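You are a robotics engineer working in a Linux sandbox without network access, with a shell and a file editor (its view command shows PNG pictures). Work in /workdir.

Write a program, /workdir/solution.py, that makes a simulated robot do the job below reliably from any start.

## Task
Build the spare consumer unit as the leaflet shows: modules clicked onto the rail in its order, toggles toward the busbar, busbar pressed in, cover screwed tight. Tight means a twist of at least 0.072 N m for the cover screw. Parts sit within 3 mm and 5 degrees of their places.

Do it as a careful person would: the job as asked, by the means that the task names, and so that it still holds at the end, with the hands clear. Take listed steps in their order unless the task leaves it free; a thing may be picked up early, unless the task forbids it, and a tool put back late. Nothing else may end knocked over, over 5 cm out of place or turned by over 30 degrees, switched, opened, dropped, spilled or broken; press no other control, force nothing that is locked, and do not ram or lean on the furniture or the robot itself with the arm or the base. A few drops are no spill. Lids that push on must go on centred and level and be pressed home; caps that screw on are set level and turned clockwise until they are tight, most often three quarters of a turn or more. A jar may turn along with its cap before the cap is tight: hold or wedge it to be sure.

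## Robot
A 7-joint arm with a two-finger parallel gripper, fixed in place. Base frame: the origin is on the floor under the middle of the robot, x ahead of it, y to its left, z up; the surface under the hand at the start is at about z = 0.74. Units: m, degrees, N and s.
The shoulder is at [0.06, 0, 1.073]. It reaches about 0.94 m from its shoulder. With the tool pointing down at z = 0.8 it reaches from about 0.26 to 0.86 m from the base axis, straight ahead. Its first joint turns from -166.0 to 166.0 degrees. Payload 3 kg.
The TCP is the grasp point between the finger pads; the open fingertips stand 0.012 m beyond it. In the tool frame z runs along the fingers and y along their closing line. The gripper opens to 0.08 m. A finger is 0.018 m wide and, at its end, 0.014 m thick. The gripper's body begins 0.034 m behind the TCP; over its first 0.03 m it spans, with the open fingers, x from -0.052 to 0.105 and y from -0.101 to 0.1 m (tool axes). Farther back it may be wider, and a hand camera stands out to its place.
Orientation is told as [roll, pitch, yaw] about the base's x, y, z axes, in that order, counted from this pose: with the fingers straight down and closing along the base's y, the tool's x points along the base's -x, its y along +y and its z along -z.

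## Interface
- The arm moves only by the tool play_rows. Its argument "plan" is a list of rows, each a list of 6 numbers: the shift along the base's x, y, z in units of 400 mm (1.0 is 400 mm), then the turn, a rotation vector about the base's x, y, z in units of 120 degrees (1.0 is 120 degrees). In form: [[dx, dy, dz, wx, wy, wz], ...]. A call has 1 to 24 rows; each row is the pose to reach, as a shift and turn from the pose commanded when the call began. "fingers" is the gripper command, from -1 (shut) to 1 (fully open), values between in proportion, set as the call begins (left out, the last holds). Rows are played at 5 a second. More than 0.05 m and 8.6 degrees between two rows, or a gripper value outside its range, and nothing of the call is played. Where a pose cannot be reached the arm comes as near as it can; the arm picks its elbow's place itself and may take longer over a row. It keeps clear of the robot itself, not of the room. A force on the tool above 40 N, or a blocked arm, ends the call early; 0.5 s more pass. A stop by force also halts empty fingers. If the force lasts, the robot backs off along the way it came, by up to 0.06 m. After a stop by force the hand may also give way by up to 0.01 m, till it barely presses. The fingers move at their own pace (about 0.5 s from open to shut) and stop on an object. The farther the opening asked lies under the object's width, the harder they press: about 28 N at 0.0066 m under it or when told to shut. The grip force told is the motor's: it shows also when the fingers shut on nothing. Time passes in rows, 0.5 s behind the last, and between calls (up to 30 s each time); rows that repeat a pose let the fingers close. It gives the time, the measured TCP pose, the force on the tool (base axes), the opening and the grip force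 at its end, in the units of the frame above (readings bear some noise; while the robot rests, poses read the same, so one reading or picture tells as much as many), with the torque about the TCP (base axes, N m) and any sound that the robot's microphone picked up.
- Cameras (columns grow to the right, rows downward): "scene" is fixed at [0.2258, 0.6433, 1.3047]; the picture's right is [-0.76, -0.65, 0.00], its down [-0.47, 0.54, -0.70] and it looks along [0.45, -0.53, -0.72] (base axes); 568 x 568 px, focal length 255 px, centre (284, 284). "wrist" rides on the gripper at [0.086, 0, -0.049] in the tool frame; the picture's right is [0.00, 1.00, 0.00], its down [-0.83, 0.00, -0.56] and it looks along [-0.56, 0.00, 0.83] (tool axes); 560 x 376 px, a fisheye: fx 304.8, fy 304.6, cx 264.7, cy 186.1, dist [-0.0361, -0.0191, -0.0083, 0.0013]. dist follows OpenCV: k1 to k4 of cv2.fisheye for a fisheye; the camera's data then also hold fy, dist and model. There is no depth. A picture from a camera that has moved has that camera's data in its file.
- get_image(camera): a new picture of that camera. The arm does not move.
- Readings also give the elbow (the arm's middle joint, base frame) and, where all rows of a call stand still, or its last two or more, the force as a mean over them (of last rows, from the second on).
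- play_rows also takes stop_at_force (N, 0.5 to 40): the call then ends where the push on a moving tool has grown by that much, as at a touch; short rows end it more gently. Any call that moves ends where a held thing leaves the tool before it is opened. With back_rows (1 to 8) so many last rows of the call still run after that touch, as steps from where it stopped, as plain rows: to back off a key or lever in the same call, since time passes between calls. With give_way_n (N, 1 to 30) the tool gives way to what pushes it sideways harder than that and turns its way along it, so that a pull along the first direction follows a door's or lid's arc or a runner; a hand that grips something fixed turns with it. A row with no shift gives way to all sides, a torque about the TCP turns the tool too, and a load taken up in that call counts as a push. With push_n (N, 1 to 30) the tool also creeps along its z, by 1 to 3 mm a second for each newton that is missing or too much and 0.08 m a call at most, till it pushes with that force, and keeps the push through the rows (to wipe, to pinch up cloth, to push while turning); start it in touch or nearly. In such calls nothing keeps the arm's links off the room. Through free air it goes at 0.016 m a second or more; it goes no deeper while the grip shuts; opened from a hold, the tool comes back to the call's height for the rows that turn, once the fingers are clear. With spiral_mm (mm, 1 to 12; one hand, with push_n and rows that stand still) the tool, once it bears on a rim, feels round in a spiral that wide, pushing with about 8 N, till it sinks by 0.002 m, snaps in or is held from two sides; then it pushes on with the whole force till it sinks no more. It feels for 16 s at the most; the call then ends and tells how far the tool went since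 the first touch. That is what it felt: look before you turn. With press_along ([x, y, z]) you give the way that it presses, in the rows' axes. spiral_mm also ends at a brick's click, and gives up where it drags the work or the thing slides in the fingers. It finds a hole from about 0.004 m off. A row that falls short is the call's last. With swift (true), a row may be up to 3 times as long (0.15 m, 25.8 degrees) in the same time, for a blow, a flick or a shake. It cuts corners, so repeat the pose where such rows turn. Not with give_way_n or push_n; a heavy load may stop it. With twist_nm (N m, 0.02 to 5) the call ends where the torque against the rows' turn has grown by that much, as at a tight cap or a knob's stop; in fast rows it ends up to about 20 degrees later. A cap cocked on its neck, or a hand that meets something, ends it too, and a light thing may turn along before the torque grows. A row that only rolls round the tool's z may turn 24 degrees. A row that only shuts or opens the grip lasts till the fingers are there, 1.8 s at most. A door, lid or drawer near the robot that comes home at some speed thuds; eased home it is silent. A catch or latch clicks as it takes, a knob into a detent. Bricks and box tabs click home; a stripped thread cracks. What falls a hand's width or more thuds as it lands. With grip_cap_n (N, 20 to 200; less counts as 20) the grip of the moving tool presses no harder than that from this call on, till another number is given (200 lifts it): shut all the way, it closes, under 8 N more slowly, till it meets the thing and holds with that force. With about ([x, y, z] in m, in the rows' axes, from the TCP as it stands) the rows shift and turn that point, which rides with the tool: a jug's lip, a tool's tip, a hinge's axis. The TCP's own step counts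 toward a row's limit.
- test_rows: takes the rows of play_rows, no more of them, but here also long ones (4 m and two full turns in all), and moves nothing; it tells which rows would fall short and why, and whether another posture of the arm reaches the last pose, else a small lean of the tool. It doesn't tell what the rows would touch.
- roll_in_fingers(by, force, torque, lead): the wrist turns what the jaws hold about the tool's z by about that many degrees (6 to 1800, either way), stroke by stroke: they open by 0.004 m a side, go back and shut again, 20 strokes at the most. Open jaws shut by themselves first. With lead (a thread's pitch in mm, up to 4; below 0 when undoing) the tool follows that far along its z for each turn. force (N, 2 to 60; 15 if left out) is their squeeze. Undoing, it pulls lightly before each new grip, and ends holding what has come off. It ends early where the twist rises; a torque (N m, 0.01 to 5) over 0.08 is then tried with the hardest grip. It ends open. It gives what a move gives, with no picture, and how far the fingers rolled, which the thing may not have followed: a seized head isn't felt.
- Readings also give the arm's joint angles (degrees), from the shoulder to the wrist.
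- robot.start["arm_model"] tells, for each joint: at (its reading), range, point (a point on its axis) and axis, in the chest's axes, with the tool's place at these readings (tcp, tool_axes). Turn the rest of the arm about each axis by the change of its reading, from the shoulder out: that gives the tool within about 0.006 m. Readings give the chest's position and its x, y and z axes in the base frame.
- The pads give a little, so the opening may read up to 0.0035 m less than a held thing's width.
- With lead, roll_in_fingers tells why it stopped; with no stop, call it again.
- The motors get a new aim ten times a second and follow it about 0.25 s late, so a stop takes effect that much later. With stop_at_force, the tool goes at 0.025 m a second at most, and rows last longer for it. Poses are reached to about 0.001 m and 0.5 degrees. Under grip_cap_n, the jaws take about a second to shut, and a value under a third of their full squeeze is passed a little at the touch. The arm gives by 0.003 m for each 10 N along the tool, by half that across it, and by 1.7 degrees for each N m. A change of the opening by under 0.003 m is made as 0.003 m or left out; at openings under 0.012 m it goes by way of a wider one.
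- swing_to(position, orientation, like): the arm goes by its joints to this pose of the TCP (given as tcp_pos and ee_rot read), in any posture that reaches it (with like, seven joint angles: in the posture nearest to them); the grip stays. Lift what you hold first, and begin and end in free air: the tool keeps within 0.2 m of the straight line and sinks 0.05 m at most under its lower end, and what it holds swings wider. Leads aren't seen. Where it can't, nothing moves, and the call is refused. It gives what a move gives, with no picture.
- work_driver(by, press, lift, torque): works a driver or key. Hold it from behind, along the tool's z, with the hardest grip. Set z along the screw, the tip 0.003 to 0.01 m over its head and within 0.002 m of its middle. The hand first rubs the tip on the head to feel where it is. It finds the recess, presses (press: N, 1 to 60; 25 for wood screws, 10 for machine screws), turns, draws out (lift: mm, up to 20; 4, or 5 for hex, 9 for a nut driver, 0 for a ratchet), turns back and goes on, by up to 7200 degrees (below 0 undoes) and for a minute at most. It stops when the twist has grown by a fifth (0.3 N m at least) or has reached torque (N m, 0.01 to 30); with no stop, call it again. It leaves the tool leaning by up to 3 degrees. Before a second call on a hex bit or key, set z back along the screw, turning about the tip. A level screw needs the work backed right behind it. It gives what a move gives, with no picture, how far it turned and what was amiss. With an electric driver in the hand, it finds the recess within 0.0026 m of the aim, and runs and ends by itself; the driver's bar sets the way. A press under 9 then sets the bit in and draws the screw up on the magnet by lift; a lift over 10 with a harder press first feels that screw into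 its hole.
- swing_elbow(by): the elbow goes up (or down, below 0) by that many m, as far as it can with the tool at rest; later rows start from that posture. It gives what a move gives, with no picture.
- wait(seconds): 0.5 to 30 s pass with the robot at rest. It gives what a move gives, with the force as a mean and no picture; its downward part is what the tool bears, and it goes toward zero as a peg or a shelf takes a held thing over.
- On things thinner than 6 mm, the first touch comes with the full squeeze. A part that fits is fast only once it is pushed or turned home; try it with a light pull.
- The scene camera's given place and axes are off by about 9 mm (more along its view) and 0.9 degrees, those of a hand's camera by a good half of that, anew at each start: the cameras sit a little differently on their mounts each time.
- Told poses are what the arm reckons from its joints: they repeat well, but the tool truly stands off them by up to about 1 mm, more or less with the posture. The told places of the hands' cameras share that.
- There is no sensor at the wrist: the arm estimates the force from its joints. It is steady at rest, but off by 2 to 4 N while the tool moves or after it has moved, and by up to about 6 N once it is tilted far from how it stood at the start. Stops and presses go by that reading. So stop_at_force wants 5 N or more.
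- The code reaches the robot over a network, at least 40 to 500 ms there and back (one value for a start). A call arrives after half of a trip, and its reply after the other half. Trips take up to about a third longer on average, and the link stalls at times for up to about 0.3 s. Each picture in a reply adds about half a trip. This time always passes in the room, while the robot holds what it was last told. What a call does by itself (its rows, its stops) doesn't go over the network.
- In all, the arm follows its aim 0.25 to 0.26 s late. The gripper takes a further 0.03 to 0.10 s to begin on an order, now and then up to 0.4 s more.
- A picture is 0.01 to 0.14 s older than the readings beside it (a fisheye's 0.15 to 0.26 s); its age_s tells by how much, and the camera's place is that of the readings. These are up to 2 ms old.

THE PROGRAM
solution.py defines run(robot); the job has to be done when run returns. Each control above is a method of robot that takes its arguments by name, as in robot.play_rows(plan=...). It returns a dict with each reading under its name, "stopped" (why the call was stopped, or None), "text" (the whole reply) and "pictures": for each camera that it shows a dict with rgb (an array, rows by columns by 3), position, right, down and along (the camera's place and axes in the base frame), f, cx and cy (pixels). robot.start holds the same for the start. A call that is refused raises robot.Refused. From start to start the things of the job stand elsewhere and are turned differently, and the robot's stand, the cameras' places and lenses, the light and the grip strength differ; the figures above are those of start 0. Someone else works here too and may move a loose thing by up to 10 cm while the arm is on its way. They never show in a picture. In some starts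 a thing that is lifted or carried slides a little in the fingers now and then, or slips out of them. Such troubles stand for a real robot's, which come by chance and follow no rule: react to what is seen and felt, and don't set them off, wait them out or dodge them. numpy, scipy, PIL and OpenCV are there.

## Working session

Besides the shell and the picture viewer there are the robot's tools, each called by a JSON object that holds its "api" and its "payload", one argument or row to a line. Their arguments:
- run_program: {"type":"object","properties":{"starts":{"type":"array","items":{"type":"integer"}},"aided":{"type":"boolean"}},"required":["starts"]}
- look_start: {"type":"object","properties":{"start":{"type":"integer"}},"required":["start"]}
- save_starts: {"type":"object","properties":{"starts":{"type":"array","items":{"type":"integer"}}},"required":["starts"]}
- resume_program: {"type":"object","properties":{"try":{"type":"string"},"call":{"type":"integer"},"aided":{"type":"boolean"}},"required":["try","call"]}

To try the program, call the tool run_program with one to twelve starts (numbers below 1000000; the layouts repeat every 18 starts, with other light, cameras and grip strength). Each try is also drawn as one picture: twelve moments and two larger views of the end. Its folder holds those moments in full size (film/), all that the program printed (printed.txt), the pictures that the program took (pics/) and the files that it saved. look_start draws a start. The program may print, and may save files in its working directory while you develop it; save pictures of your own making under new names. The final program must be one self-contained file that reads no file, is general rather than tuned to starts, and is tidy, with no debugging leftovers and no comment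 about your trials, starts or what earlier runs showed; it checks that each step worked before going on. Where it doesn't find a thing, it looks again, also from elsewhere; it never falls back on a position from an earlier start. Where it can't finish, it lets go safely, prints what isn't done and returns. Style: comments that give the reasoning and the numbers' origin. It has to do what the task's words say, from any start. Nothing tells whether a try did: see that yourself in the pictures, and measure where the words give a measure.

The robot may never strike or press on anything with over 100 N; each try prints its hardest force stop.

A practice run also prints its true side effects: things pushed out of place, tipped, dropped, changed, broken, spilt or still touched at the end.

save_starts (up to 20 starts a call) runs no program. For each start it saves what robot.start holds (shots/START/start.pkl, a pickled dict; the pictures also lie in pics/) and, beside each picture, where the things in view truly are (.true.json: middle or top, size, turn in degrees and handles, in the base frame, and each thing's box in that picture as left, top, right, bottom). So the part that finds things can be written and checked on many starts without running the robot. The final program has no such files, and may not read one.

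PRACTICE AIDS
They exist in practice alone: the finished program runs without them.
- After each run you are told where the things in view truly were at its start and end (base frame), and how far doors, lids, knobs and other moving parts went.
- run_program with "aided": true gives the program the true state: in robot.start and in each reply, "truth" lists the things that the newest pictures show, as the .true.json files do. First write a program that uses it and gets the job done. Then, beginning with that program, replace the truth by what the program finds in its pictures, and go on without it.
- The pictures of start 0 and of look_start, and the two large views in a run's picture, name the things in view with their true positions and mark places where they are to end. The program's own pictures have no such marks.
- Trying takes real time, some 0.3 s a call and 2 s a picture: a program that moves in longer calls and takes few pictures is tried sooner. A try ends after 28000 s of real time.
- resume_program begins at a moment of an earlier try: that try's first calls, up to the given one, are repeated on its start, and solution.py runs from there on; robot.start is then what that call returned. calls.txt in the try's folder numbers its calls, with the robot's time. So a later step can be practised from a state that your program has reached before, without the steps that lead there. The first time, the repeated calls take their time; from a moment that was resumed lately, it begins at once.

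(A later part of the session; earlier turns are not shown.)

View /workdir/pics/a.png

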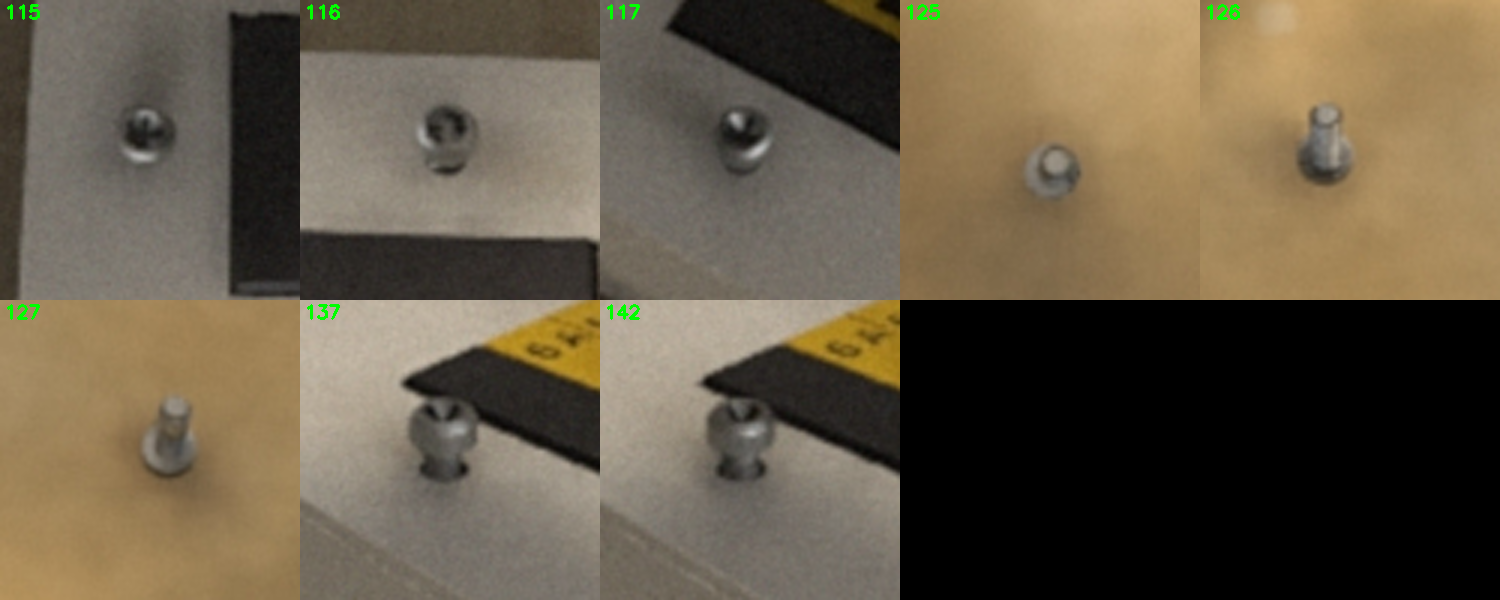

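```bash
cd /workdir; wc -l src/*.py; ls runs | tail -12; cat src/a_geom.py src/b_arm.py
```

```text
   306 src/a_geom.py
   189 src/b_arm.py
   251 src/c_sight.py
   343 src/d_find.py
   326 src/e_plan.py
   317 src/f_bench.py
   245 src/g_hand.py
   184 src/h_driver.py
   256 src/i_job.py
    11 src/j_run.py
  2428 total
033_start22
033_start24
033_start26
033_start29
033_start35
034_start36
034_start38
034_start41
034_start44
034_start45
034_start47
034_start53
"""Builds the spare consumer unit: nine modules, the busbar, the cover and its two screws.

The parts are known by their shapes. The hand camera finds each one, the shape's edges are
fitted to the pictures, and every grip is planned against all the shapes found so far.

Lengths are in metres unless a table says mm. Poses are 4x4 matrices in the robot's base
frame. The "board frame" stands on the board under the middle of the unit, with x toward
the terminal strips, y to the left along the rail and z up.
"""
import collections
import functools
import itertools

import cv2
import numpy as np
from scipy.optimize import least_squares, minimize
from scipy.spatial.transform import Rotation

MM = 0.001
X, Y, Z = np.eye(3)


class Trouble(Exception):
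    """A step went wrong in a way that a fresh look and another go may mend."""


class NoWay(Trouble):
    """The arm can't get to a pose; it hasn't moved."""


# ---------------------------------------------------------------------------- poses

def pose(at=(0, 0, 0), rotation=None):
    result = np.eye(4)
    result[:3, 3] = at
    if rotation is not None:
        result[:3, :3] = rotation
    return result


def shift(x=0.0, y=0.0, z=0.0):
    return pose((x, y, z))


def turn(axis, degrees):
    return pose(rotation=cv2.Rodrigues(np.radians(degrees) * np.asarray(axis, float))[0])


def inverse(m):
    return pose(-m[:3, :3].T @ m[:3, 3], m[:3, :3].T)


def carry(m, points):
    """Points of the frame m, told in the frame that m is told in."""
    return np.asarray(points) @ m[:3, :3].T + m[:3, 3]


def unit(v):
    return v / np.maximum(np.linalg.norm(v, axis=-1, keepdims=True), 1e-12)


def rotation_between(a, b):
    """The rotation vector (radians, base axes) that turns pose a into pose b."""
    return Rotation.from_matrix(b[:3, :3] @ a[:3, :3].T).as_rotvec()


def gap(a, b):
    """How far two poses are apart: (metres, degrees)."""
    return np.linalg.norm(a[:3, 3] - b[:3, 3]), np.degrees(np.linalg.norm(rotation_between(a, b)))


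def nudged(m, step, pivot):
    """m shifted by step[:3] and turned by the rotation vector step[3:] about a point."""
    rotation = cv2.Rodrigues(np.array(step[3:], float))[0]
    return pose(pivot + step[:3] - rotation @ pivot, rotation) @ m


def blend(a, b, part):
    step = np.r_[b[:3, 3] - a[:3, 3], rotation_between(a, b)]
    return nudged(a, step * part, a[:3, 3])


def bearing(v):
    return np.degrees(np.arctan2(v[1], v[0]))


def wrap(degrees):
    return (degrees + 180) % 360 - 180


FINGERS_DOWN = np.diag([-1.0, 1.0, -1.0, 1.0])


def tool_pose(at, yaw, pitch=0.0):
    """A positive pitch lifts the camera's side of the hand; the closing line stays level."""
    return pose(at) @ turn(Z, yaw) @ turn(Y, pitch) @ FINGERS_DOWN


def tool_yaw(m):
    return bearing(m[:3, 1]) - 90


def unrolled(m):
    """The pose of a thing that is round about its z, rolled so that its x is level."""
    return pose(m[:3, 3]) @ turn(Z, bearing(m[:3, 2]) + 90) @ turn(X, np.degrees(np.arccos(m[2, 2])))


# ---------------------------------------------------------------------------- shapes

class Shape:
    """A solid of boxes (x0, x1, y0, y1, z0, z1, paint) and of cylinders along z
    (x, y, radius, z0, z1, paint), with drilled holes (x, y, radius, z). All in mm.
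    It can rest on level ground when turned about its x by any of the angles in rests."""

    def __init__(self, boxes=(), cylinders=(), holes=(), step=2.5, rests=(0,)):
        self.rests = [turn(X, angle) for angle in rests]
        self.boxes = np.sort(np.array([b[:6] for b in boxes], float).reshape(-1, 3, 2), 2) * MM
        self.cylinders = np.array([c[:5] for c in cylinders], float).reshape(-1, 5) * MM
        self.holes = np.array(holes, float).reshape(-1, 4) * MM
        self.paints = np.array([part[-1] for part in (*boxes, *cylinders)] + ["air"])
        self.step, self.round = step * MM, not boxes
        round_hulls = [[[x - r, x + r], [y - r, y + r], [z0, z1]]
                       for x, y, r, z0, z1 in self.cylinders]
        self.slices = self.hulls = np.concatenate([self.boxes, np.reshape(round_hulls, (-1, 3, 2))])
        self.low, self.high = self.hulls[:, :, 0].min(0), self.hulls[:, :, 1].max(0)
        self.middle = (self.low + self.high) / 2
        self.radius = np.linalg.norm(self.high - self.middle)
        self.edges, self.tangents = self._edges()
        self.skin, self.normals, self.skin_paints = self._skin()

    def _spread(self, low, high, step=None):
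        count = max(1, int((high - low) / (step or self.step)))
        return low + (np.arange(count) + 0.5) / count * (high - low)

    def _ring(self, radius):
        angles = self._spread(0, 2 * np.pi, min(0.5, self.step / radius))
        return np.stack([np.cos(angles), np.sin(angles), 0 * angles], 1)

    def _distances(self, points):
        """Signed distance of each point to each part."""
        p = points[:, None]
        over = np.maximum(self.boxes[:, :, 0] - p, p - self.boxes[:, :, 1])
        x, y, radius, z0, z1 = self.cylinders.T
        round_over = np.stack([np.hypot(p[..., 0] - x, p[..., 1] - y) - radius,
                               np.maximum(z0 - p[..., 2], p[..., 2] - z1)], 2)
        return np.hstack([np.linalg.norm(np.maximum(o, 0), axis=2) + np.minimum(o.max(2), 0)
                          for o in (over, round_over)])

    def distance(self, points):
        return self._distances(points).min(1)

    def paint_at(self, points):
        inside = self._distances(points) <= 0
        return self.paints[np.c_[inside, np.ones(len(points), bool)].argmax(1)]

    def _edges(self):
        """Points on the creases and paint borders, with the direction of each."""
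        rows = []  # point, and the two directions across its edge
        for box, k in itertools.product(self.boxes, range(3)):
            i, j = (k + 1) % 3, (k + 2) % 3
            for a, b, c in itertools.product(box[i], box[j], self._spread(*box[k])):
                rows.append((np.roll([c, a, b], k), np.eye(3)[i], np.eye(3)[j]))
        for x, y, radius, z0, z1 in self.cylinders:
            rows += [(e * radius + (x, y, z), e, Z) for z in (z0, z1) for e in self._ring(radius)]
        p, a, b = np.array(rows).transpose(1, 0, 2)
        around = np.stack([self.paint_at(p + 0.1 * MM * (s * a + t * b))
                           for s in (1, -1) for t in (1, -1)], 1)
        air = (around == "air").sum(1)
        kinds = np.array([len(set(row)) for row in around])
        real = (air % 2 == 1) | ((air == 2) & (kinds == 3))
        points, tangents = [p[real]], [np.cross(a, b)[real]]
        for x, y, radius, z in self.holes:
            points.append(self._ring(radius) * radius + (x, y, z))
            tangents.append(np.cross(Z, self._ring(radius)))
        return np.vstack(points), np.vstack(tangents)

    def _skin(self):
        """Points on the faces, with their normals and paints."""
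        rows = []
        for box, k, side in itertools.product(self.boxes, range(3), (0, 1)):
            across = [self._spread(*box[(k + n) % 3], 2 * self.step) for n in (1, 2)]
            rows += [(np.roll([box[k, side], a, b], k), np.eye(3)[k] * (2 * side - 1))
                     for a, b in itertools.product(*across)]
        for x, y, radius, z0, z1 in self.cylinders:
            rows += [(e * radius + (x, y, z), e) for e in self._ring(radius)[::2]
                     for z in self._spread(z0, z1, 2 * self.step)]
            rows += [((x, y, z0), -Z), ((x, y, z1), Z)]
        p, n = np.array(rows).transpose(1, 0, 2)
        bare = self.distance(p + 0.1 * MM * n) > 0
        return p[bare], n[bare], self.paint_at(p[bare] - 0.1 * MM * n[bare])

    def outline(self, eye):
        """The edges, and the contours that the cylinders show to an eye at this place."""
        points, tangents = [self.edges], [self.tangents]
        for x, y, radius, z0, z1 in self.cylinders:
            toward = eye[:2] - (x, y)
            half = np.arccos(min(1.0, radius / np.linalg.norm(toward)))
            z = self._spread(z0, z1)
            for angle in np.arctan2(toward[1], toward[0]) + np.array([half, -half]):
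                side = np.array([np.cos(angle), np.sin(angle), 0]) * radius * 1.005 + (x, y, 0)
                points.append(side + z[:, None] * Z)
                tangents.append(np.tile(Z, (len(z), 1)))
        return np.vstack(points), np.vstack(tangents)

    def depth(self, eye, rays):
        """How far each ray from the eye runs before it meets the solid."""
        if len(rays) > 4000:  # in parts, to spare memory
            return np.concatenate([self.depth(eye, part) for part in np.array_split(rays, len(rays) // 2000)])
        rays = np.where(np.abs(rays) < 1e-9, 1e-9, rays)
        a, b = ((self.hulls[:, :, side] - eye) / rays[:, None] for side in (0, 1))
        near, far = np.minimum(a, b).max(2), np.maximum(a, b).min(2)
        if len(self.cylinders):
            off = eye[:2] - self.cylinders[:, :2]
            qa, qb = (rays[:, :2] ** 2).sum(1)[:, None], rays[:, :2] @ off.T
            root = np.sqrt(np.maximum(qb ** 2 - qa * ((off ** 2).sum(1) - self.cylinders[:, 2] ** 2), 0))
            first = len(self.boxes)
            near[:, first:] = np.maximum(near[:, first:], (-qb - root) / qa)
            far[:, first:] = np.minimum(far[:, first:], (-qb + root) / qa)
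        return np.where((near < far) & (near > 0), near, np.inf).min(1)


# The parts' sizes in mm, as measured on the parts themselves.
BOTH = (1, -1)
PITCH = 18 * MM          # of the modules on the rail; a module is 0.5 mm narrower
SEAT = 6.5 * MM          # a clicked module's foot over the board: rail 11.5 less notch 5
POST_Y = 113 * MM        # the threaded posts, and the cover's holes
POST_TOP = 69 * MM
COVER_TOP = 36.7 * MM    # over the cover's skirt; the plate is 3 mm thick
PLATE = 72 * MM          # the cover's top face once it rests on the posts
CORNER = np.array([-169.8, -167.7, 6]) * MM  # between the board and the end of the screws' block
BENCH = -12 * MM         # the board's thickness

BASE = Shape(
    boxes=[(-75, 75, -128, 128, 0, 3.9, "white")]
    + [(72 * s, 75 * s, -128, 128, 3.9, 41.8, "white") for s in BOTH]
    + [(-72, 72, 125 * s, 128 * s, 3.9, 41.8, "white") for s in BOTH]
    + [(-17, 17, -103, 103, 3.9, 11.3, "steel")]
    + [(-13.8, 13.8, 99.6 * s, 103 * s, 11.3, 21.3, "grey") for s in BOTH]
    + [(54.3, 66.2, 12.2 * s, 95.7 * s, 3.9, 24.6, "green" if s > 0 else "blue") for s in BOTH]
    + [(56, 64, 14 * s, 93.8 * s, 24.6, 32.2, "brass") for s in BOTH],
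    cylinders=[(0, 113 * s, 5.95, 3.9, 68.9, "steel") for s in BOTH]
    + [(64 * s, 117 * t, 3.9, 3.9, 68, "steel") for s in BOTH for t in BOTH],
    holes=[(0, 113 * s, 2.6, 68.9) for s in BOTH], step=3.5)

# The board, with its two yellow rims, the busbar's slotted rest and the screws' block.
BOARD = Shape(
    boxes=[(-197.8, 97.8, -430, 430, -12, 0, "board")]
    + [(-197.8, 97.8, 422.8 * s, 430 * s, 0, 7, "yellow") for s in BOTH]
    + [(-150 + 1.6 * s, -150 + 11.9 * s, -49.8, 49.8, 0, 11.8, "wood") for s in BOTH]
    + [(-181.8, -157.8, -250.1, -170.2, 0, 15.7, "wood")],
    holes=[(-169.8, y, 2.75, 15.7) for y in (-233, -187.2)], step=5)

BENCH_TOP = (-0.248, 0.37, -0.6, 0.6)  # x and y, in the board frame

# An A3 sheet that leans back; in thin slices, its slope shows in a map of heights.
LEAFLET = Shape([(0, 3, -210, 210, 0, 297, "white")], step=6)
LEAFLET.slices = np.array([[(0, 3), (-210, 210), (z, z + 2)] for z in range(0, 297, 2)]) * MM
LEAFLET.rests = [shift(z=5 * MM) @ turn(Y, 30)]

COVER = Shape(
    boxes=[(23 * s, 78.3 * s, -131.4, 131.4, 33.7, 36.7, "white") for s in BOTH]
    + [(-23, 23, 99.5 * s, 131.4 * s, 33.7, 36.7, "white") for s in BOTH]
    + [(75.5 * s, 78.3 * s, -131.4, 131.4, 0, 33.7, "white") for s in BOTH]
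    + [(-75.5, 75.5, 128.5 * s, 131.4 * s, 0, 33.7, "white") for s in BOTH]
    + [(40.3 * s, 51.7 * s, -44.5, 44.5, 36.7, 51.4, "grey") for s in BOTH],
    holes=[(0, 113 * s, 2.85, 36.7) for s in BOTH], step=3.5)

BUSBAR = Shape(
    boxes=[(-4.2, 4.2, -69.8, 69.8, 8.8, 16.8, "orange"), (-4.2, 4.2, -13.9, 13.9, 16.8, 25.8, "orange")]
    + [(-0.8, 0.8, y - 3, y + 3, 0, 8.8, "copper") for y in range(-63, 64, 18)], step=1.5)
BUSBAR.rests = [turn(Y, 90)]

# The screw's origin is the top of its head, the driver's is its tip; z runs to head and butt.
SCREW = Shape(cylinders=[(0, 0, 4.3, -4, 0, "steel"), (0, 0, 2.35, -18, -4, "steel")], step=1, rests=(81,))
SCREW_RINGS = np.array([(r * np.cos(a), r * np.sin(a), z) for r, z in ((4, 0), (4.4, -4.2), (2.5, -4), (2.3, -18.2))
                        for a in np.radians(range(0, 360, 24))]) * MM
DRIVER = Shape(cylinders=[(0, 0, 2.7, 1, 104, "steel"), (0, 0, 12.7, 104, 128, "orange"),
                          (0, 0, 13.8, 128, 141, "black"), (0, 0, 15.2, 141, 160, "black"), (0, 0, 16, 160, 191, "black"),
                          (0, 0, 15.7, 191, 198, "orange"), (0, 0, 11, 198, 204, "orange")], step=2, rests=(87,))


def module_shape(units, nose, toggle):
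    """A module on its foot, x along its length; slot and toggle are at the end toward -x."""
    half = 9 * units - 0.27
    boxes = [(18 * s, 42 * s, -half, half, 0, 5.2, "white") for s in BOTH]
    boxes += [(-42, 42, -half, half, 5.2, 33, "white"), (-42, -37, -half, half, 33, 44.1, "white"),
              (-34, 42, -half, half, 33, 44.1, "white"), (-22.4, 22.4, -half, half, 44.1, 68, nose)]
    if toggle:
        boxes.append((-15.3, -9.5, 2.7 - half, half - 2.7, 68, 75.3, toggle))
    return Shape(boxes, step=2, rests=(0, 90, -90))


class Thing:
    """A shape and where it is; the pose is None until it has been found."""

    def __init__(self, name, shape, where=None):
        self.name, self.shape, self.pose = name, shape, where

    def placed(self, where):
        return Thing(self.name, self.shape, where)

    @property
    def middle(self):
        return carry(self.pose, self.shape.middle)


# ---------------------------------------------------------------------------- the arm

def read_pose(reply):
    rotation = Rotation.from_euler("xyz", reply["ee_rot"], degrees=True).as_matrix()
    return pose(reply["tcp_pos"], rotation) @ FINGERS_DOWN


class Joints:
    """The arm's kinematics from robot.start, to tell beforehand which poses it can reach."""

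    def __init__(self, start):
        model = start["arm_model"]
        chest = pose(start["chest position"], np.transpose(start["chest axes"]))
        self.zero = np.radians(model["at"])
        self.axes = unit(np.array(model["axis"]) @ chest[:3, :3].T)
        self.points = carry(chest, model["point"])
        self.tool = chest @ pose(model["tcp"], np.transpose(model["tool_axes"]))
        self.limits = np.array(model["range"], float)
        # The elbow is straight at 27 degrees, where the arm is singular; stay short of that.
        self.limits[3, 0] = 32
        self.limits[2] = (-100, 100)  # the elbow stays up

    def forward(self, angles):
        """For rows of joint angles (radians): the tool's poses, the joints' axes and points."""
        frame = np.tile(np.eye(4), (len(angles), 1, 1))
        axes, points = [], []
        for axis, point, angle in zip(self.axes, self.points, (angles - self.zero).T):
            axes.append(frame[:, :3, :3] @ axis)
            points.append(frame[:, :3, :3] @ point + frame[:, :3, 3])
            step = np.tile(np.eye(4), (len(angles), 1, 1))
            step[:, :3, :3] = Rotation.from_rotvec(angle[:, None] * axis).as_matrix()
            step[:, :3, 3] = point - step[:, :3, :3] @ point
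            frame = frame @ step
        return frame @ self.tool, np.stack(axes, 1), np.stack(points, 1)

    def roll_for(self, goal):
        """The last joint's angle if the arm stood in one upright plane (degrees)."""
        middle = self.limits[6].mean()
        return middle + wrap(bearing(goal[:3, 3] - self.points[0]) - tool_yaw(goal) - middle)

    def solve(self, goals):
        """Elbow-up postures (degrees) for tool poses, and each one's ease: the degrees that
        are left to the nearest joint limit, or -1 where the pose is out of reach."""
        goals = np.array(goals).reshape(-1, 4, 4)
        angles, ease = self._solve(goals, 0, np.array([1, 1, 0.1, 1, 1, 1, 1]))
        ease = np.minimum(ease, np.maximum(110 - np.abs(angles[:, 4]), 8))
        # Where the upright plane won't do, the arm swings its elbow out and bends or flips its
        # wrist. That works, but is never counted as easy.
        for swung in ((0, 0, 0, 0, 0, -50, 0), *((-80 * s, 20, 80 * s, 40, -115 * s, 0, 80 * s) for s in BOTH)):
            hard = np.flatnonzero(ease < 8)
            if len(hard):
                other, other_ease = self._solve(goals[hard], swung, np.ones(7))
                other_ease = np.minimum(other_ease, 8)
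                better = other_ease > ease[hard]
                angles[hard[better]], ease[hard[better]] = other[better], other_ease[better]
        return angles, ease

    def _solve(self, goals, swung, freedom):
        q = np.radians(np.add(swung, [[bearing(g[:3, 3] - self.points[0]), 30, 0, 100, 0, 50, self.roll_for(g)]
                                      for g in goals]))
        low, high = np.radians(self.limits).T
        for _ in range(25):
            tools, axes, points = self.forward(q)
            twist = Rotation.from_matrix(goals[:, :3, :3] @ tools[:, :3, :3].transpose(0, 2, 1))
            miss = np.hstack([goals[:, :3, 3] - tools[:, :3, 3], 0.3 * twist.as_rotvec()])
            jacobian = np.concatenate([np.cross(axes, tools[:, None, :3, 3] - points), 0.3 * axes], 2)
            jacobian *= freedom[:, None]
            gram = jacobian.transpose(0, 2, 1) @ jacobian + 3e-4 * np.eye(6)
            step = (jacobian @ np.linalg.solve(gram, miss[..., None]))[..., 0] * freedom
            q = np.clip(q + step / np.maximum(1, np.abs(step).max(1, keepdims=True) / 0.4), low, high)
        ease = np.degrees(np.minimum(q - low, high - q).min(1))
        return np.degrees(q), np.where(np.linalg.norm(miss, axis=1) < 1.5 * MM, ease, -1.0)


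class Arm:
    """Moves in straight lines. Rows count from the commanded pose, which the robot doesn't
    tell: aim keeps track of it, and is set anew from the reading wherever nothing pushes."""

    def __init__(self, robot):
        self.robot = robot
        self.joints = Joints(robot.start)
        self.heard = collections.Counter()
        self._note(robot.start)
        self.aim = self.pose

    def _note(self, reply):
        self.reply = reply
        self.pose = read_pose(reply)
        self.opening = reply["gripper_width"]
        self.force = np.array(reply.get("mean force", reply["force"]), float)
        self.listen(reply)
        return reply

    def listen(self, reply):
        self.heard.update({sound: str(reply.get("heard", "")).count(sound) for sound in ("snap", "pop")})
        return reply

    @property
    def catches(self):
        """How many push fits hold: each snaps as it takes and pops as it lets go."""
        return self.heard["snap"] - self.heard["pop"]

    def _send(self, control, **arguments):
        try:
            return self._note(getattr(self.robot, control)(**arguments))
        except self.robot.Refused as refusal:
            raise NoWay(str(refusal)) from refusal

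    def lift_elbow(self):
        self._send("swing_elbow", by=0.3)
        self.aim = self.pose

    def _rows(self, goals):
        rows, last = [], np.zeros(3)
        for goal in goals:  # a turn that has passed 180 degrees goes on the same way
            near = rotation_between(self.aim, goal)
            last = min(near, near - 2 * np.pi * unit(near), key=lambda v: np.linalg.norm(v - last))
            rows.append([*((goal[:3, 3] - self.aim[:3, 3]) / 0.4), *(np.degrees(last) / 120)])
        return rows

    def reaches(self, goals):
        try:
            return "every row is in reach" in self.listen(self.robot.test_rows(plan=self._rows(goals)))["text"]
        except self.robot.Refused:
            return False

    def play(self, goals, **options):
        """Plays poses as rows; gives the reason if the robot stopped before the last."""
        for first in range(0, len(goals), 24):
            part = goals[first:first + 24]
            stopped = self._send("play_rows", plan=self._rows(part), **options)["stopped"]
            self.aim = self.pose if stopped else part[-1]
            if stopped:
                return stopped
        return None

    @staticmethod
    def line(start, goal, step, swing=8.0):
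        metres, degrees = gap(start, goal)
        count = max(1, int(np.ceil(max(metres / step, degrees / swing))))
        return [blend(start, goal, (k + 1) / count) for k in range(count)]

    def move(self, *goals, step=0.04, swing=8.0, **options):
        """Through free air, by way of the given poses. Anything in the way is trouble."""
        rows = []
        for goal in goals:
            rows += self.line(rows[-1] if rows else self.aim, goal, step, swing)
        stopped = self.play(rows + rows[-1:], **options)
        self.aim = self.pose
        metres, degrees = gap(self.pose, goals[-1])
        if stopped or metres > 5 * MM or degrees > 3:
            raise Trouble(stopped or f"the arm fell {metres / MM:.0f} mm and {degrees:.0f} degrees short")

    def settle(self, goal, **options):
        """A move, with what is left of the arm's 1 mm of tracking error taken out."""
        self.move(goal, **options)
        for _ in range(2):
            metres, degrees = gap(self.pose, goal)
            if metres > 0.35 * MM or degrees > 0.25:
                self.move(goal)

    def grip(self, opening):
        """Sets the fingers; a row that stands still lasts until they are there."""
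        for _ in range(3):  # the jolt of meeting a fixed thing may halt them
            if not self.play([self.aim] * 2, fingers=float(np.clip(opening / 0.04 - 1, -1, 1))):
                break

    def route(self, goal, height, other_way=False, drawn_in=False):
        """Poses that lead up to a height, across, and down to the goal. The hand goes round
        the robot, and turns the way that should keep its last joint inside its range. Far out,
        a leaning hand can't turn; drawn in, it turns upright and within 0.55 m."""
        a, b = first, last = [shift(z=max(0, height - m[2, 3])) @ m for m in (self.aim, goal)]
        if drawn_in:
            a, b = (tool_pose((*(m[:2, 3] * min(1, 0.55 / np.hypot(*m[:2, 3]))), m[2, 3]), tool_yaw(m)) for m in (a, b))
        azimuths = [bearing(m[:3, 3] - self.joints.points[0]) for m in (a, b)]
        spin = (azimuths[1] - azimuths[0]) - (self.joints.roll_for(b) - self.reply["joint angles"][6])
        spin += wrap(tool_yaw(b) - tool_yaw(a) - spin)
        spin -= 360 * np.sign(spin) * other_way
        unspun = pose(b[:3, 3], turn(Z, -spin)[:3, :3] @ b[:3, :3])
        count = max(1, int(np.ceil(max(abs(spin), abs(azimuths[1] - azimuths[0])) / 20)))
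        across = []
        for part in np.arange(1, count + 1) / count:
            m = blend(a, unspun, part)
            radius = np.interp(part, (0, 1), [np.hypot(*p[:2, 3]) for p in (a, b)])
            at = (*(unit(m[:2, 3]) * max(np.hypot(*m[:2, 3]), min(radius, 0.5))), m[2, 3])
            across.append(pose(at, turn(Z, spin * part)[:3, :3] @ m[:3, :3]))
        return [first, a, *across, last, goal] if drawn_in else [first, *across, goal]
```

```bash
cd /workdir; cat src/c_sight.py
```

```text
# ---------------------------------------------------------------------------- pictures

def disc(size):
    return cv2.getStructuringElement(cv2.MORPH_ELLIPSE, (size, size))


def hand_shape(opening):
    """The fingers and the hand's body as the camera sees them, a little oversize (tool frame)."""
    half = opening / MM / 2
    return [(-10.5, 10.5, s * (half - 1), s * (half + 15), -8, 10.5) for s in BOTH] \
        + [(-12, 12, s * (half + 5), s * (half + 30), -40, -6) for s in BOTH] \
        + [(-34, 34, -104, 104, -104, -34)]


class Boxes(Shape):
    """Bare boxes (mm) that only hide things or stand in the way."""

    def __init__(self, boxes):
        self.boxes = self.hulls = np.sort(np.reshape(boxes, (-1, 3, 2)), 2) * MM
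        self.cylinders = np.zeros((0, 5))
        self.low, self.high = self.hulls[:, :, 0].min(0), self.hulls[:, :, 1].max(0)
        self.middle = (self.low + self.high) / 2
        self.radius = np.linalg.norm(self.high - self.middle)


# The paints' log(red / green) and log(blue / green) once the picture is balanced on white.
CHROMAS = {"ground": [(0.08, -0.13), (0.13, -0.27), (0.2, -0.4)], "plain": [(0.01, -0.01), (-0.03, 0.05)],
           "blue": [(-0.4, 0.5)], "green": [(-0.55, -0.38)], "red": [(0.9, -0.1)],
           "orange": [(0.48, -0.55)], "yellow": [(0.16, -1.0)]}


def paint_maps(rgb, white):
    """For each paint, how likely each pixel is to show it. Shade changes brightness by a
    factor of two, so that counts only for telling white, grey and black apart."""
    log = np.log((rgb + 4) / np.float32(white + 4))
    u, v, bright = log[..., 0] - log[..., 1], log[..., 2] - log[..., 1], log.max(2)
    maps = {}
    for paint, centres in CHROMAS.items():
        spreads = [0.045 + 0.2 * max(0, float(np.hypot(*c)) - 0.2) for c in centres]
        maps[paint] = sum(np.exp(-0.5 * ((u - a) ** 2 + (v - b) ** 2) / s ** 2) / s ** 2
                          for (a, b), s in zip(centres, spreads))
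    total = sum(maps.values()) + 0.01
    maps = {paint: like / total for paint, like in maps.items()}

    def above(level):
        return np.clip((bright - level) / 0.4 + 0.5, 0, 1)

    plain = maps["steel"] = maps.pop("plain")
    maps["white"] = plain * above(-1.0)
    maps["grey"] = plain * above(-1.6) * (1 - above(0.0))
    maps["black"] = np.maximum(plain * (1 - above(-0.7)), 1 - above(-1.3))
    return maps


class Mount:
    """What is learnt of the hand camera: how it truly sits, as a correction to its told
    place (camera frame), and how it renders white."""

    def __init__(self):
        self.error, self.white = np.zeros(6), None

    @property
    def pose(self):
        return nudged(np.eye(4), self.error, np.zeros(3))


class View:
    """One picture of the hand camera, with all that is needed to measure in it."""

    def __init__(self, picture, tool, opening, mount):
        axes = np.transpose([picture[k] for k in ("right", "down", "along")])
        self.told = pose(picture["position"], Rotation.from_matrix(axes).as_matrix())
        self.mount, self.tool = mount, tool
        self.hand = Thing("hand", Boxes(hand_shape(opening)), tool)
        self.focus = np.array([picture["f"], picture["fy"]])
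        self.centre = np.array([picture["cx"], picture["cy"]])
        self.lens = np.r_[np.array(picture["dist"])[::-1], 1.0]
        self.rgb = cv2.GaussianBlur(np.float32(picture["rgb"]), (0, 0), 0.7)
        # In 64ths of a grey level for each pixel; small types keep many views light.
        self.slopes = [np.int16(8 * cv2.Sobel(self.rgb, cv2.CV_32F, *d)) for d in ((1, 0), (0, 1))]

    @property
    def pose(self):
        return self.told @ self.mount.pose

    def paints(self):
        white = self.mount.white
        if white is None:  # the unit, its cover or the leaflet is then the brightest thing
            pixels = self.rgb[self.rgb.max(2) < 248]
            white = np.median(pixels[pixels[:, 2] >= np.percentile(pixels[:, 2], 96)], 0)
        return {paint: np.uint8(255 * like) for paint, like in paint_maps(self.rgb, white).items()}

    def paint(self, paint, pixels):
        return self.sample(self.paints[paint], pixels) / np.float32(255)

    def tone(self, on_white):
        """A measure in which steel is some 0.2 lower than the ground that it lies on: on the
        warm wood the ratio of red to blue, on white the brightness."""
        log = np.log(self.rgb + 4)
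        return 0.5 * log[..., 1] if on_white else log[..., 0] - log[..., 2]

    def distances(self, paint):
        """For each pixel, how many pixels away the paint shows."""
        return cv2.distanceTransform(np.uint8(self.paints[paint] < 100), cv2.DIST_L2, 5)

    def project(self, points):
        """Pixels of points in the base frame (cv2.fisheye's model)."""
        p = carry(inverse(self.pose), points)
        off_axis = np.hypot(p[..., 0], p[..., 1]) + 1e-12
        angle = np.minimum(np.arctan2(off_axis, p[..., 2]), 1.15)
        return p[..., :2] * (angle * np.polyval(self.lens, angle ** 2) / off_axis)[..., None] \
            * self.focus + self.centre

    def rays(self, pixels):
        flat = (np.asarray(pixels) - self.centre) / self.focus
        bent = np.linalg.norm(flat, axis=-1, keepdims=True)
        angle = bent
        for _ in range(6):
            angle = np.minimum(bent / np.polyval(self.lens, angle ** 2), 1.15)
        return np.concatenate([unit(flat) * np.sin(angle), np.cos(angle)], -1) @ self.pose[:3, :3].T

    def on_level(self, pixels, height):
        eye, rays = self.pose[:3, 3], self.rays(pixels)
        return eye + rays * ((height - eye[2]) / np.minimum(rays[..., 2:], -0.05))

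    def sees(self, points, things=()):
        """Which points are in the picture's usable part and hidden by none of the things."""
        camera = self.pose
        eye = camera[:3, 3]
        ranges = np.linalg.norm(points - eye, axis=1)
        rays = (points - eye) / ranges[:, None]
        pixels = self.project(points)
        # The lens's image circle ends a little beyond 52 degrees off its axis.
        seen = (rays @ camera[:3, 2] > 0.615) & (pixels > 3).all(1) \
            & (pixels < np.array(self.rgb.shape[1::-1]) - 4).all(1)
        for thing in (self.hand, *things):
            toward = thing.middle - eye
            along = np.clip(rays @ toward, 0, ranges)
            near = seen & (np.linalg.norm(rays * along[:, None] - toward, axis=1) < thing.shape.radius)
            if near.any():
                depth = thing.shape.depth(carry(inverse(thing.pose), eye), rays[near] @ thing.pose[:3, :3])
                seen[near] = depth > ranges[near] - 0.4 * MM
        return seen

    def sample(self, image, pixels):
        flat = np.float32(pixels).reshape(-1, 2)
        if not len(flat):
            return np.zeros(pixels.shape[:-1] + image.shape[2:], np.float32)
        padded = np.resize(flat, (-(-len(flat) // 1024), 1024, 2))  # remap limits each side's length
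        values = cv2.remap(image, padded, None, cv2.INTER_LINEAR, borderMode=cv2.BORDER_REPLICATE)
        return values.reshape(-1, *image.shape[2:])[:len(flat)].reshape(*pixels.shape[:-1], *image.shape[2:])

    def outline(self, thing, others):
        """The thing's edge points that this picture shows: points, pixels and pixel normals."""
        points, tangents = thing.shape.outline(carry(inverse(thing.pose), self.pose[:3, 3]))
        points, tangents = carry(thing.pose, points), tangents @ thing.pose[:3, :3].T
        seen = self.sees(points, (thing, *others))
        points, pixels = points[seen], self.project(points[seen])
        along = unit(self.project(points + 0.1 * MM * tangents[seen]) - pixels)
        return points, pixels, along[:, ::-1] * (1, -1)

    def faces(self, thing, others):
        """Points on the thing's faces that the picture shows well, and their paints."""
        points = carry(thing.pose, thing.shape.skin)
        facing = (unit(self.pose[:3, 3] - points) * (thing.shape.normals @ thing.pose[:3, :3].T)).sum(1) > 0.4
        facing[facing] = self.sees(points[facing], (thing, *others))
        return points[facing], thing.shape.skin_paints[facing]

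    def contrast(self, pixels, normals):
        """The colour's slope across each normal; zero where the slope runs another way."""
        gx, gy = (self.sample(slope, pixels) / np.float32(64) for slope in self.slopes)
        nx, ny = normals[..., :1], normals[..., 1:]
        across = np.sqrt(((gx * nx + gy * ny) ** 2).mean(-1))
        along = np.sqrt(((gy * nx - gx * ny) ** 2).mean(-1))
        return np.where(along < 0.7 * across, across, 0)

    def nearest_edges(self, pixels, normals, reach):
        """For each point, the pixels along its normal to the likeliest edge, and a weight."""
        offsets = np.arange(-reach - 0.7, reach + 0.71, 0.7)
        profile = self.contrast(pixels[:, None] + offsets[:, None] * normals[:, None], normals[:, None])
        left, peak, right = profile[:, :-2], profile[:, 1:-1], profile[:, 2:]
        # The pictures' grain makes slopes of up to about 1.5 grey levels a pixel.
        merit = np.sqrt(peak) * np.exp(-1.5 * (offsets[1:-1] / reach) ** 2) \
            * ((peak >= left) & (peak > right) & (peak > 1.5))
        best = (np.arange(len(pixels)), merit.argmax(1))
        a, b, c = left[best], peak[best], right[best]
        fraction = np.where(a * c > 0, 0.5 * (a - c) / np.minimum(a - 2 * b + c, -1e-6), 0)
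        return offsets[1:-1][best[1]] + 0.7 * fraction, np.minimum(b / 8, 1) * (merit[best] > 0)


# How far a fit may move a thing at a time: x, y, z, then the turns about them (radians).
FREE = np.array([0.005, 0.005, 0.005, 0.1, 0.1, 0.1])
LEVEL = np.array([0.005, 0.005, 0.005, 1e-6, 1e-6, 0.1])
RESTING = np.array([0.005, 0.005, 1e-6, 1e-6, 1e-6, 0.1])
# The hand camera is off its told place by about 5 mm and half a degree.
MOUNT_SPREAD = np.array([0.005] * 3 + [0.01] * 3)


def fit(things, views, others=(), reaches=(5, 3, 2, 1.5), give=FREE, axes=np.eye(3), mount=None):
    """Moves the things as one, and the camera's mount if given, until their edges lie on
    those of the pictures; reaches are the pixels within which each round seeks an edge, and
    give is told along the axes. Gives the share of the edges in sight that were found."""
    for reach in reaches:
        pivot = things[0].middle
        rows, misses, weights = [np.zeros((0, 12))], [np.zeros(0)], [np.zeros(0)]
        for view, thing in itertools.product(views, things):
            points, pixels, normals = view.outline(thing, [t for t in (*things, *others) if t is not thing])
            if len(points) < 3:
                continue
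            miss, weight = view.nearest_edges(pixels, normals, reach)
            slope = np.stack([((view.project(points + 1e-5 * e) - pixels) * normals).sum(1) / 1e-5
                              for e in np.eye(3)], 1)
            camera = view.pose
            rows.append(np.hstack([slope @ axes, np.cross(points - pivot, slope) @ axes, -slope @ camera[:3, :3],
                                   -np.cross(points - camera[:3, 3], slope) @ camera[:3, :3]]))
            misses.append(miss)
            weights.append(weight)
        rows, misses, weights = np.vstack(rows), np.concatenate(misses), np.concatenate(weights)
        if np.count_nonzero(weights) < 10:
            return 0.0
        prior = np.r_[give, MOUNT_SPREAD if mount else np.full(6, 1e-9)] ** -2.0
        pull = prior * np.r_[np.zeros(6), mount.error if mount else np.zeros(6)]
        step = np.zeros(12)
        for k in range(8):  # Cauchy weights, narrowing from the reach to 0.4 pixels
            w = weights / (1 + ((misses - rows @ step) / max(0.4, reach / (1 + k))) ** 2)
            step = np.linalg.solve(rows.T @ (rows * w[:, None]) + np.diag(prior), rows.T @ (w * misses) - pull)
        for thing in things:
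            thing.pose = nudged(thing.pose, np.r_[axes @ step[:3], axes @ step[3:6]], pivot)
        if mount:
            mount.error = mount.error + step[6:]
    return float(np.mean((weights > 0) & (np.abs(misses - rows @ step) < 0.8)))


def slide(thing, views, others, shifts):
    """Shifts the thing by whichever of the shifts lays its edges on the most contrast."""
    merit = np.zeros(len(shifts))
    for view in views:
        points, _, normals = view.outline(thing, others)
        if len(points):
            every = 1 + len(points) // 300
            pixels = view.project(points[::every] + shifts[:, None])
            merit += np.minimum(view.contrast(pixels, normals[::every]), 8).sum(1) * every
    thing.pose = pose(shifts[merit.argmax()]) @ thing.pose


def grid(reach, step, a=X, b=Y):
    line = np.arange(-round(reach / step), round(reach / step) + 1) * step
    return (line[:, None, None] * a + line[:, None] * b).reshape(-1, 3)
```

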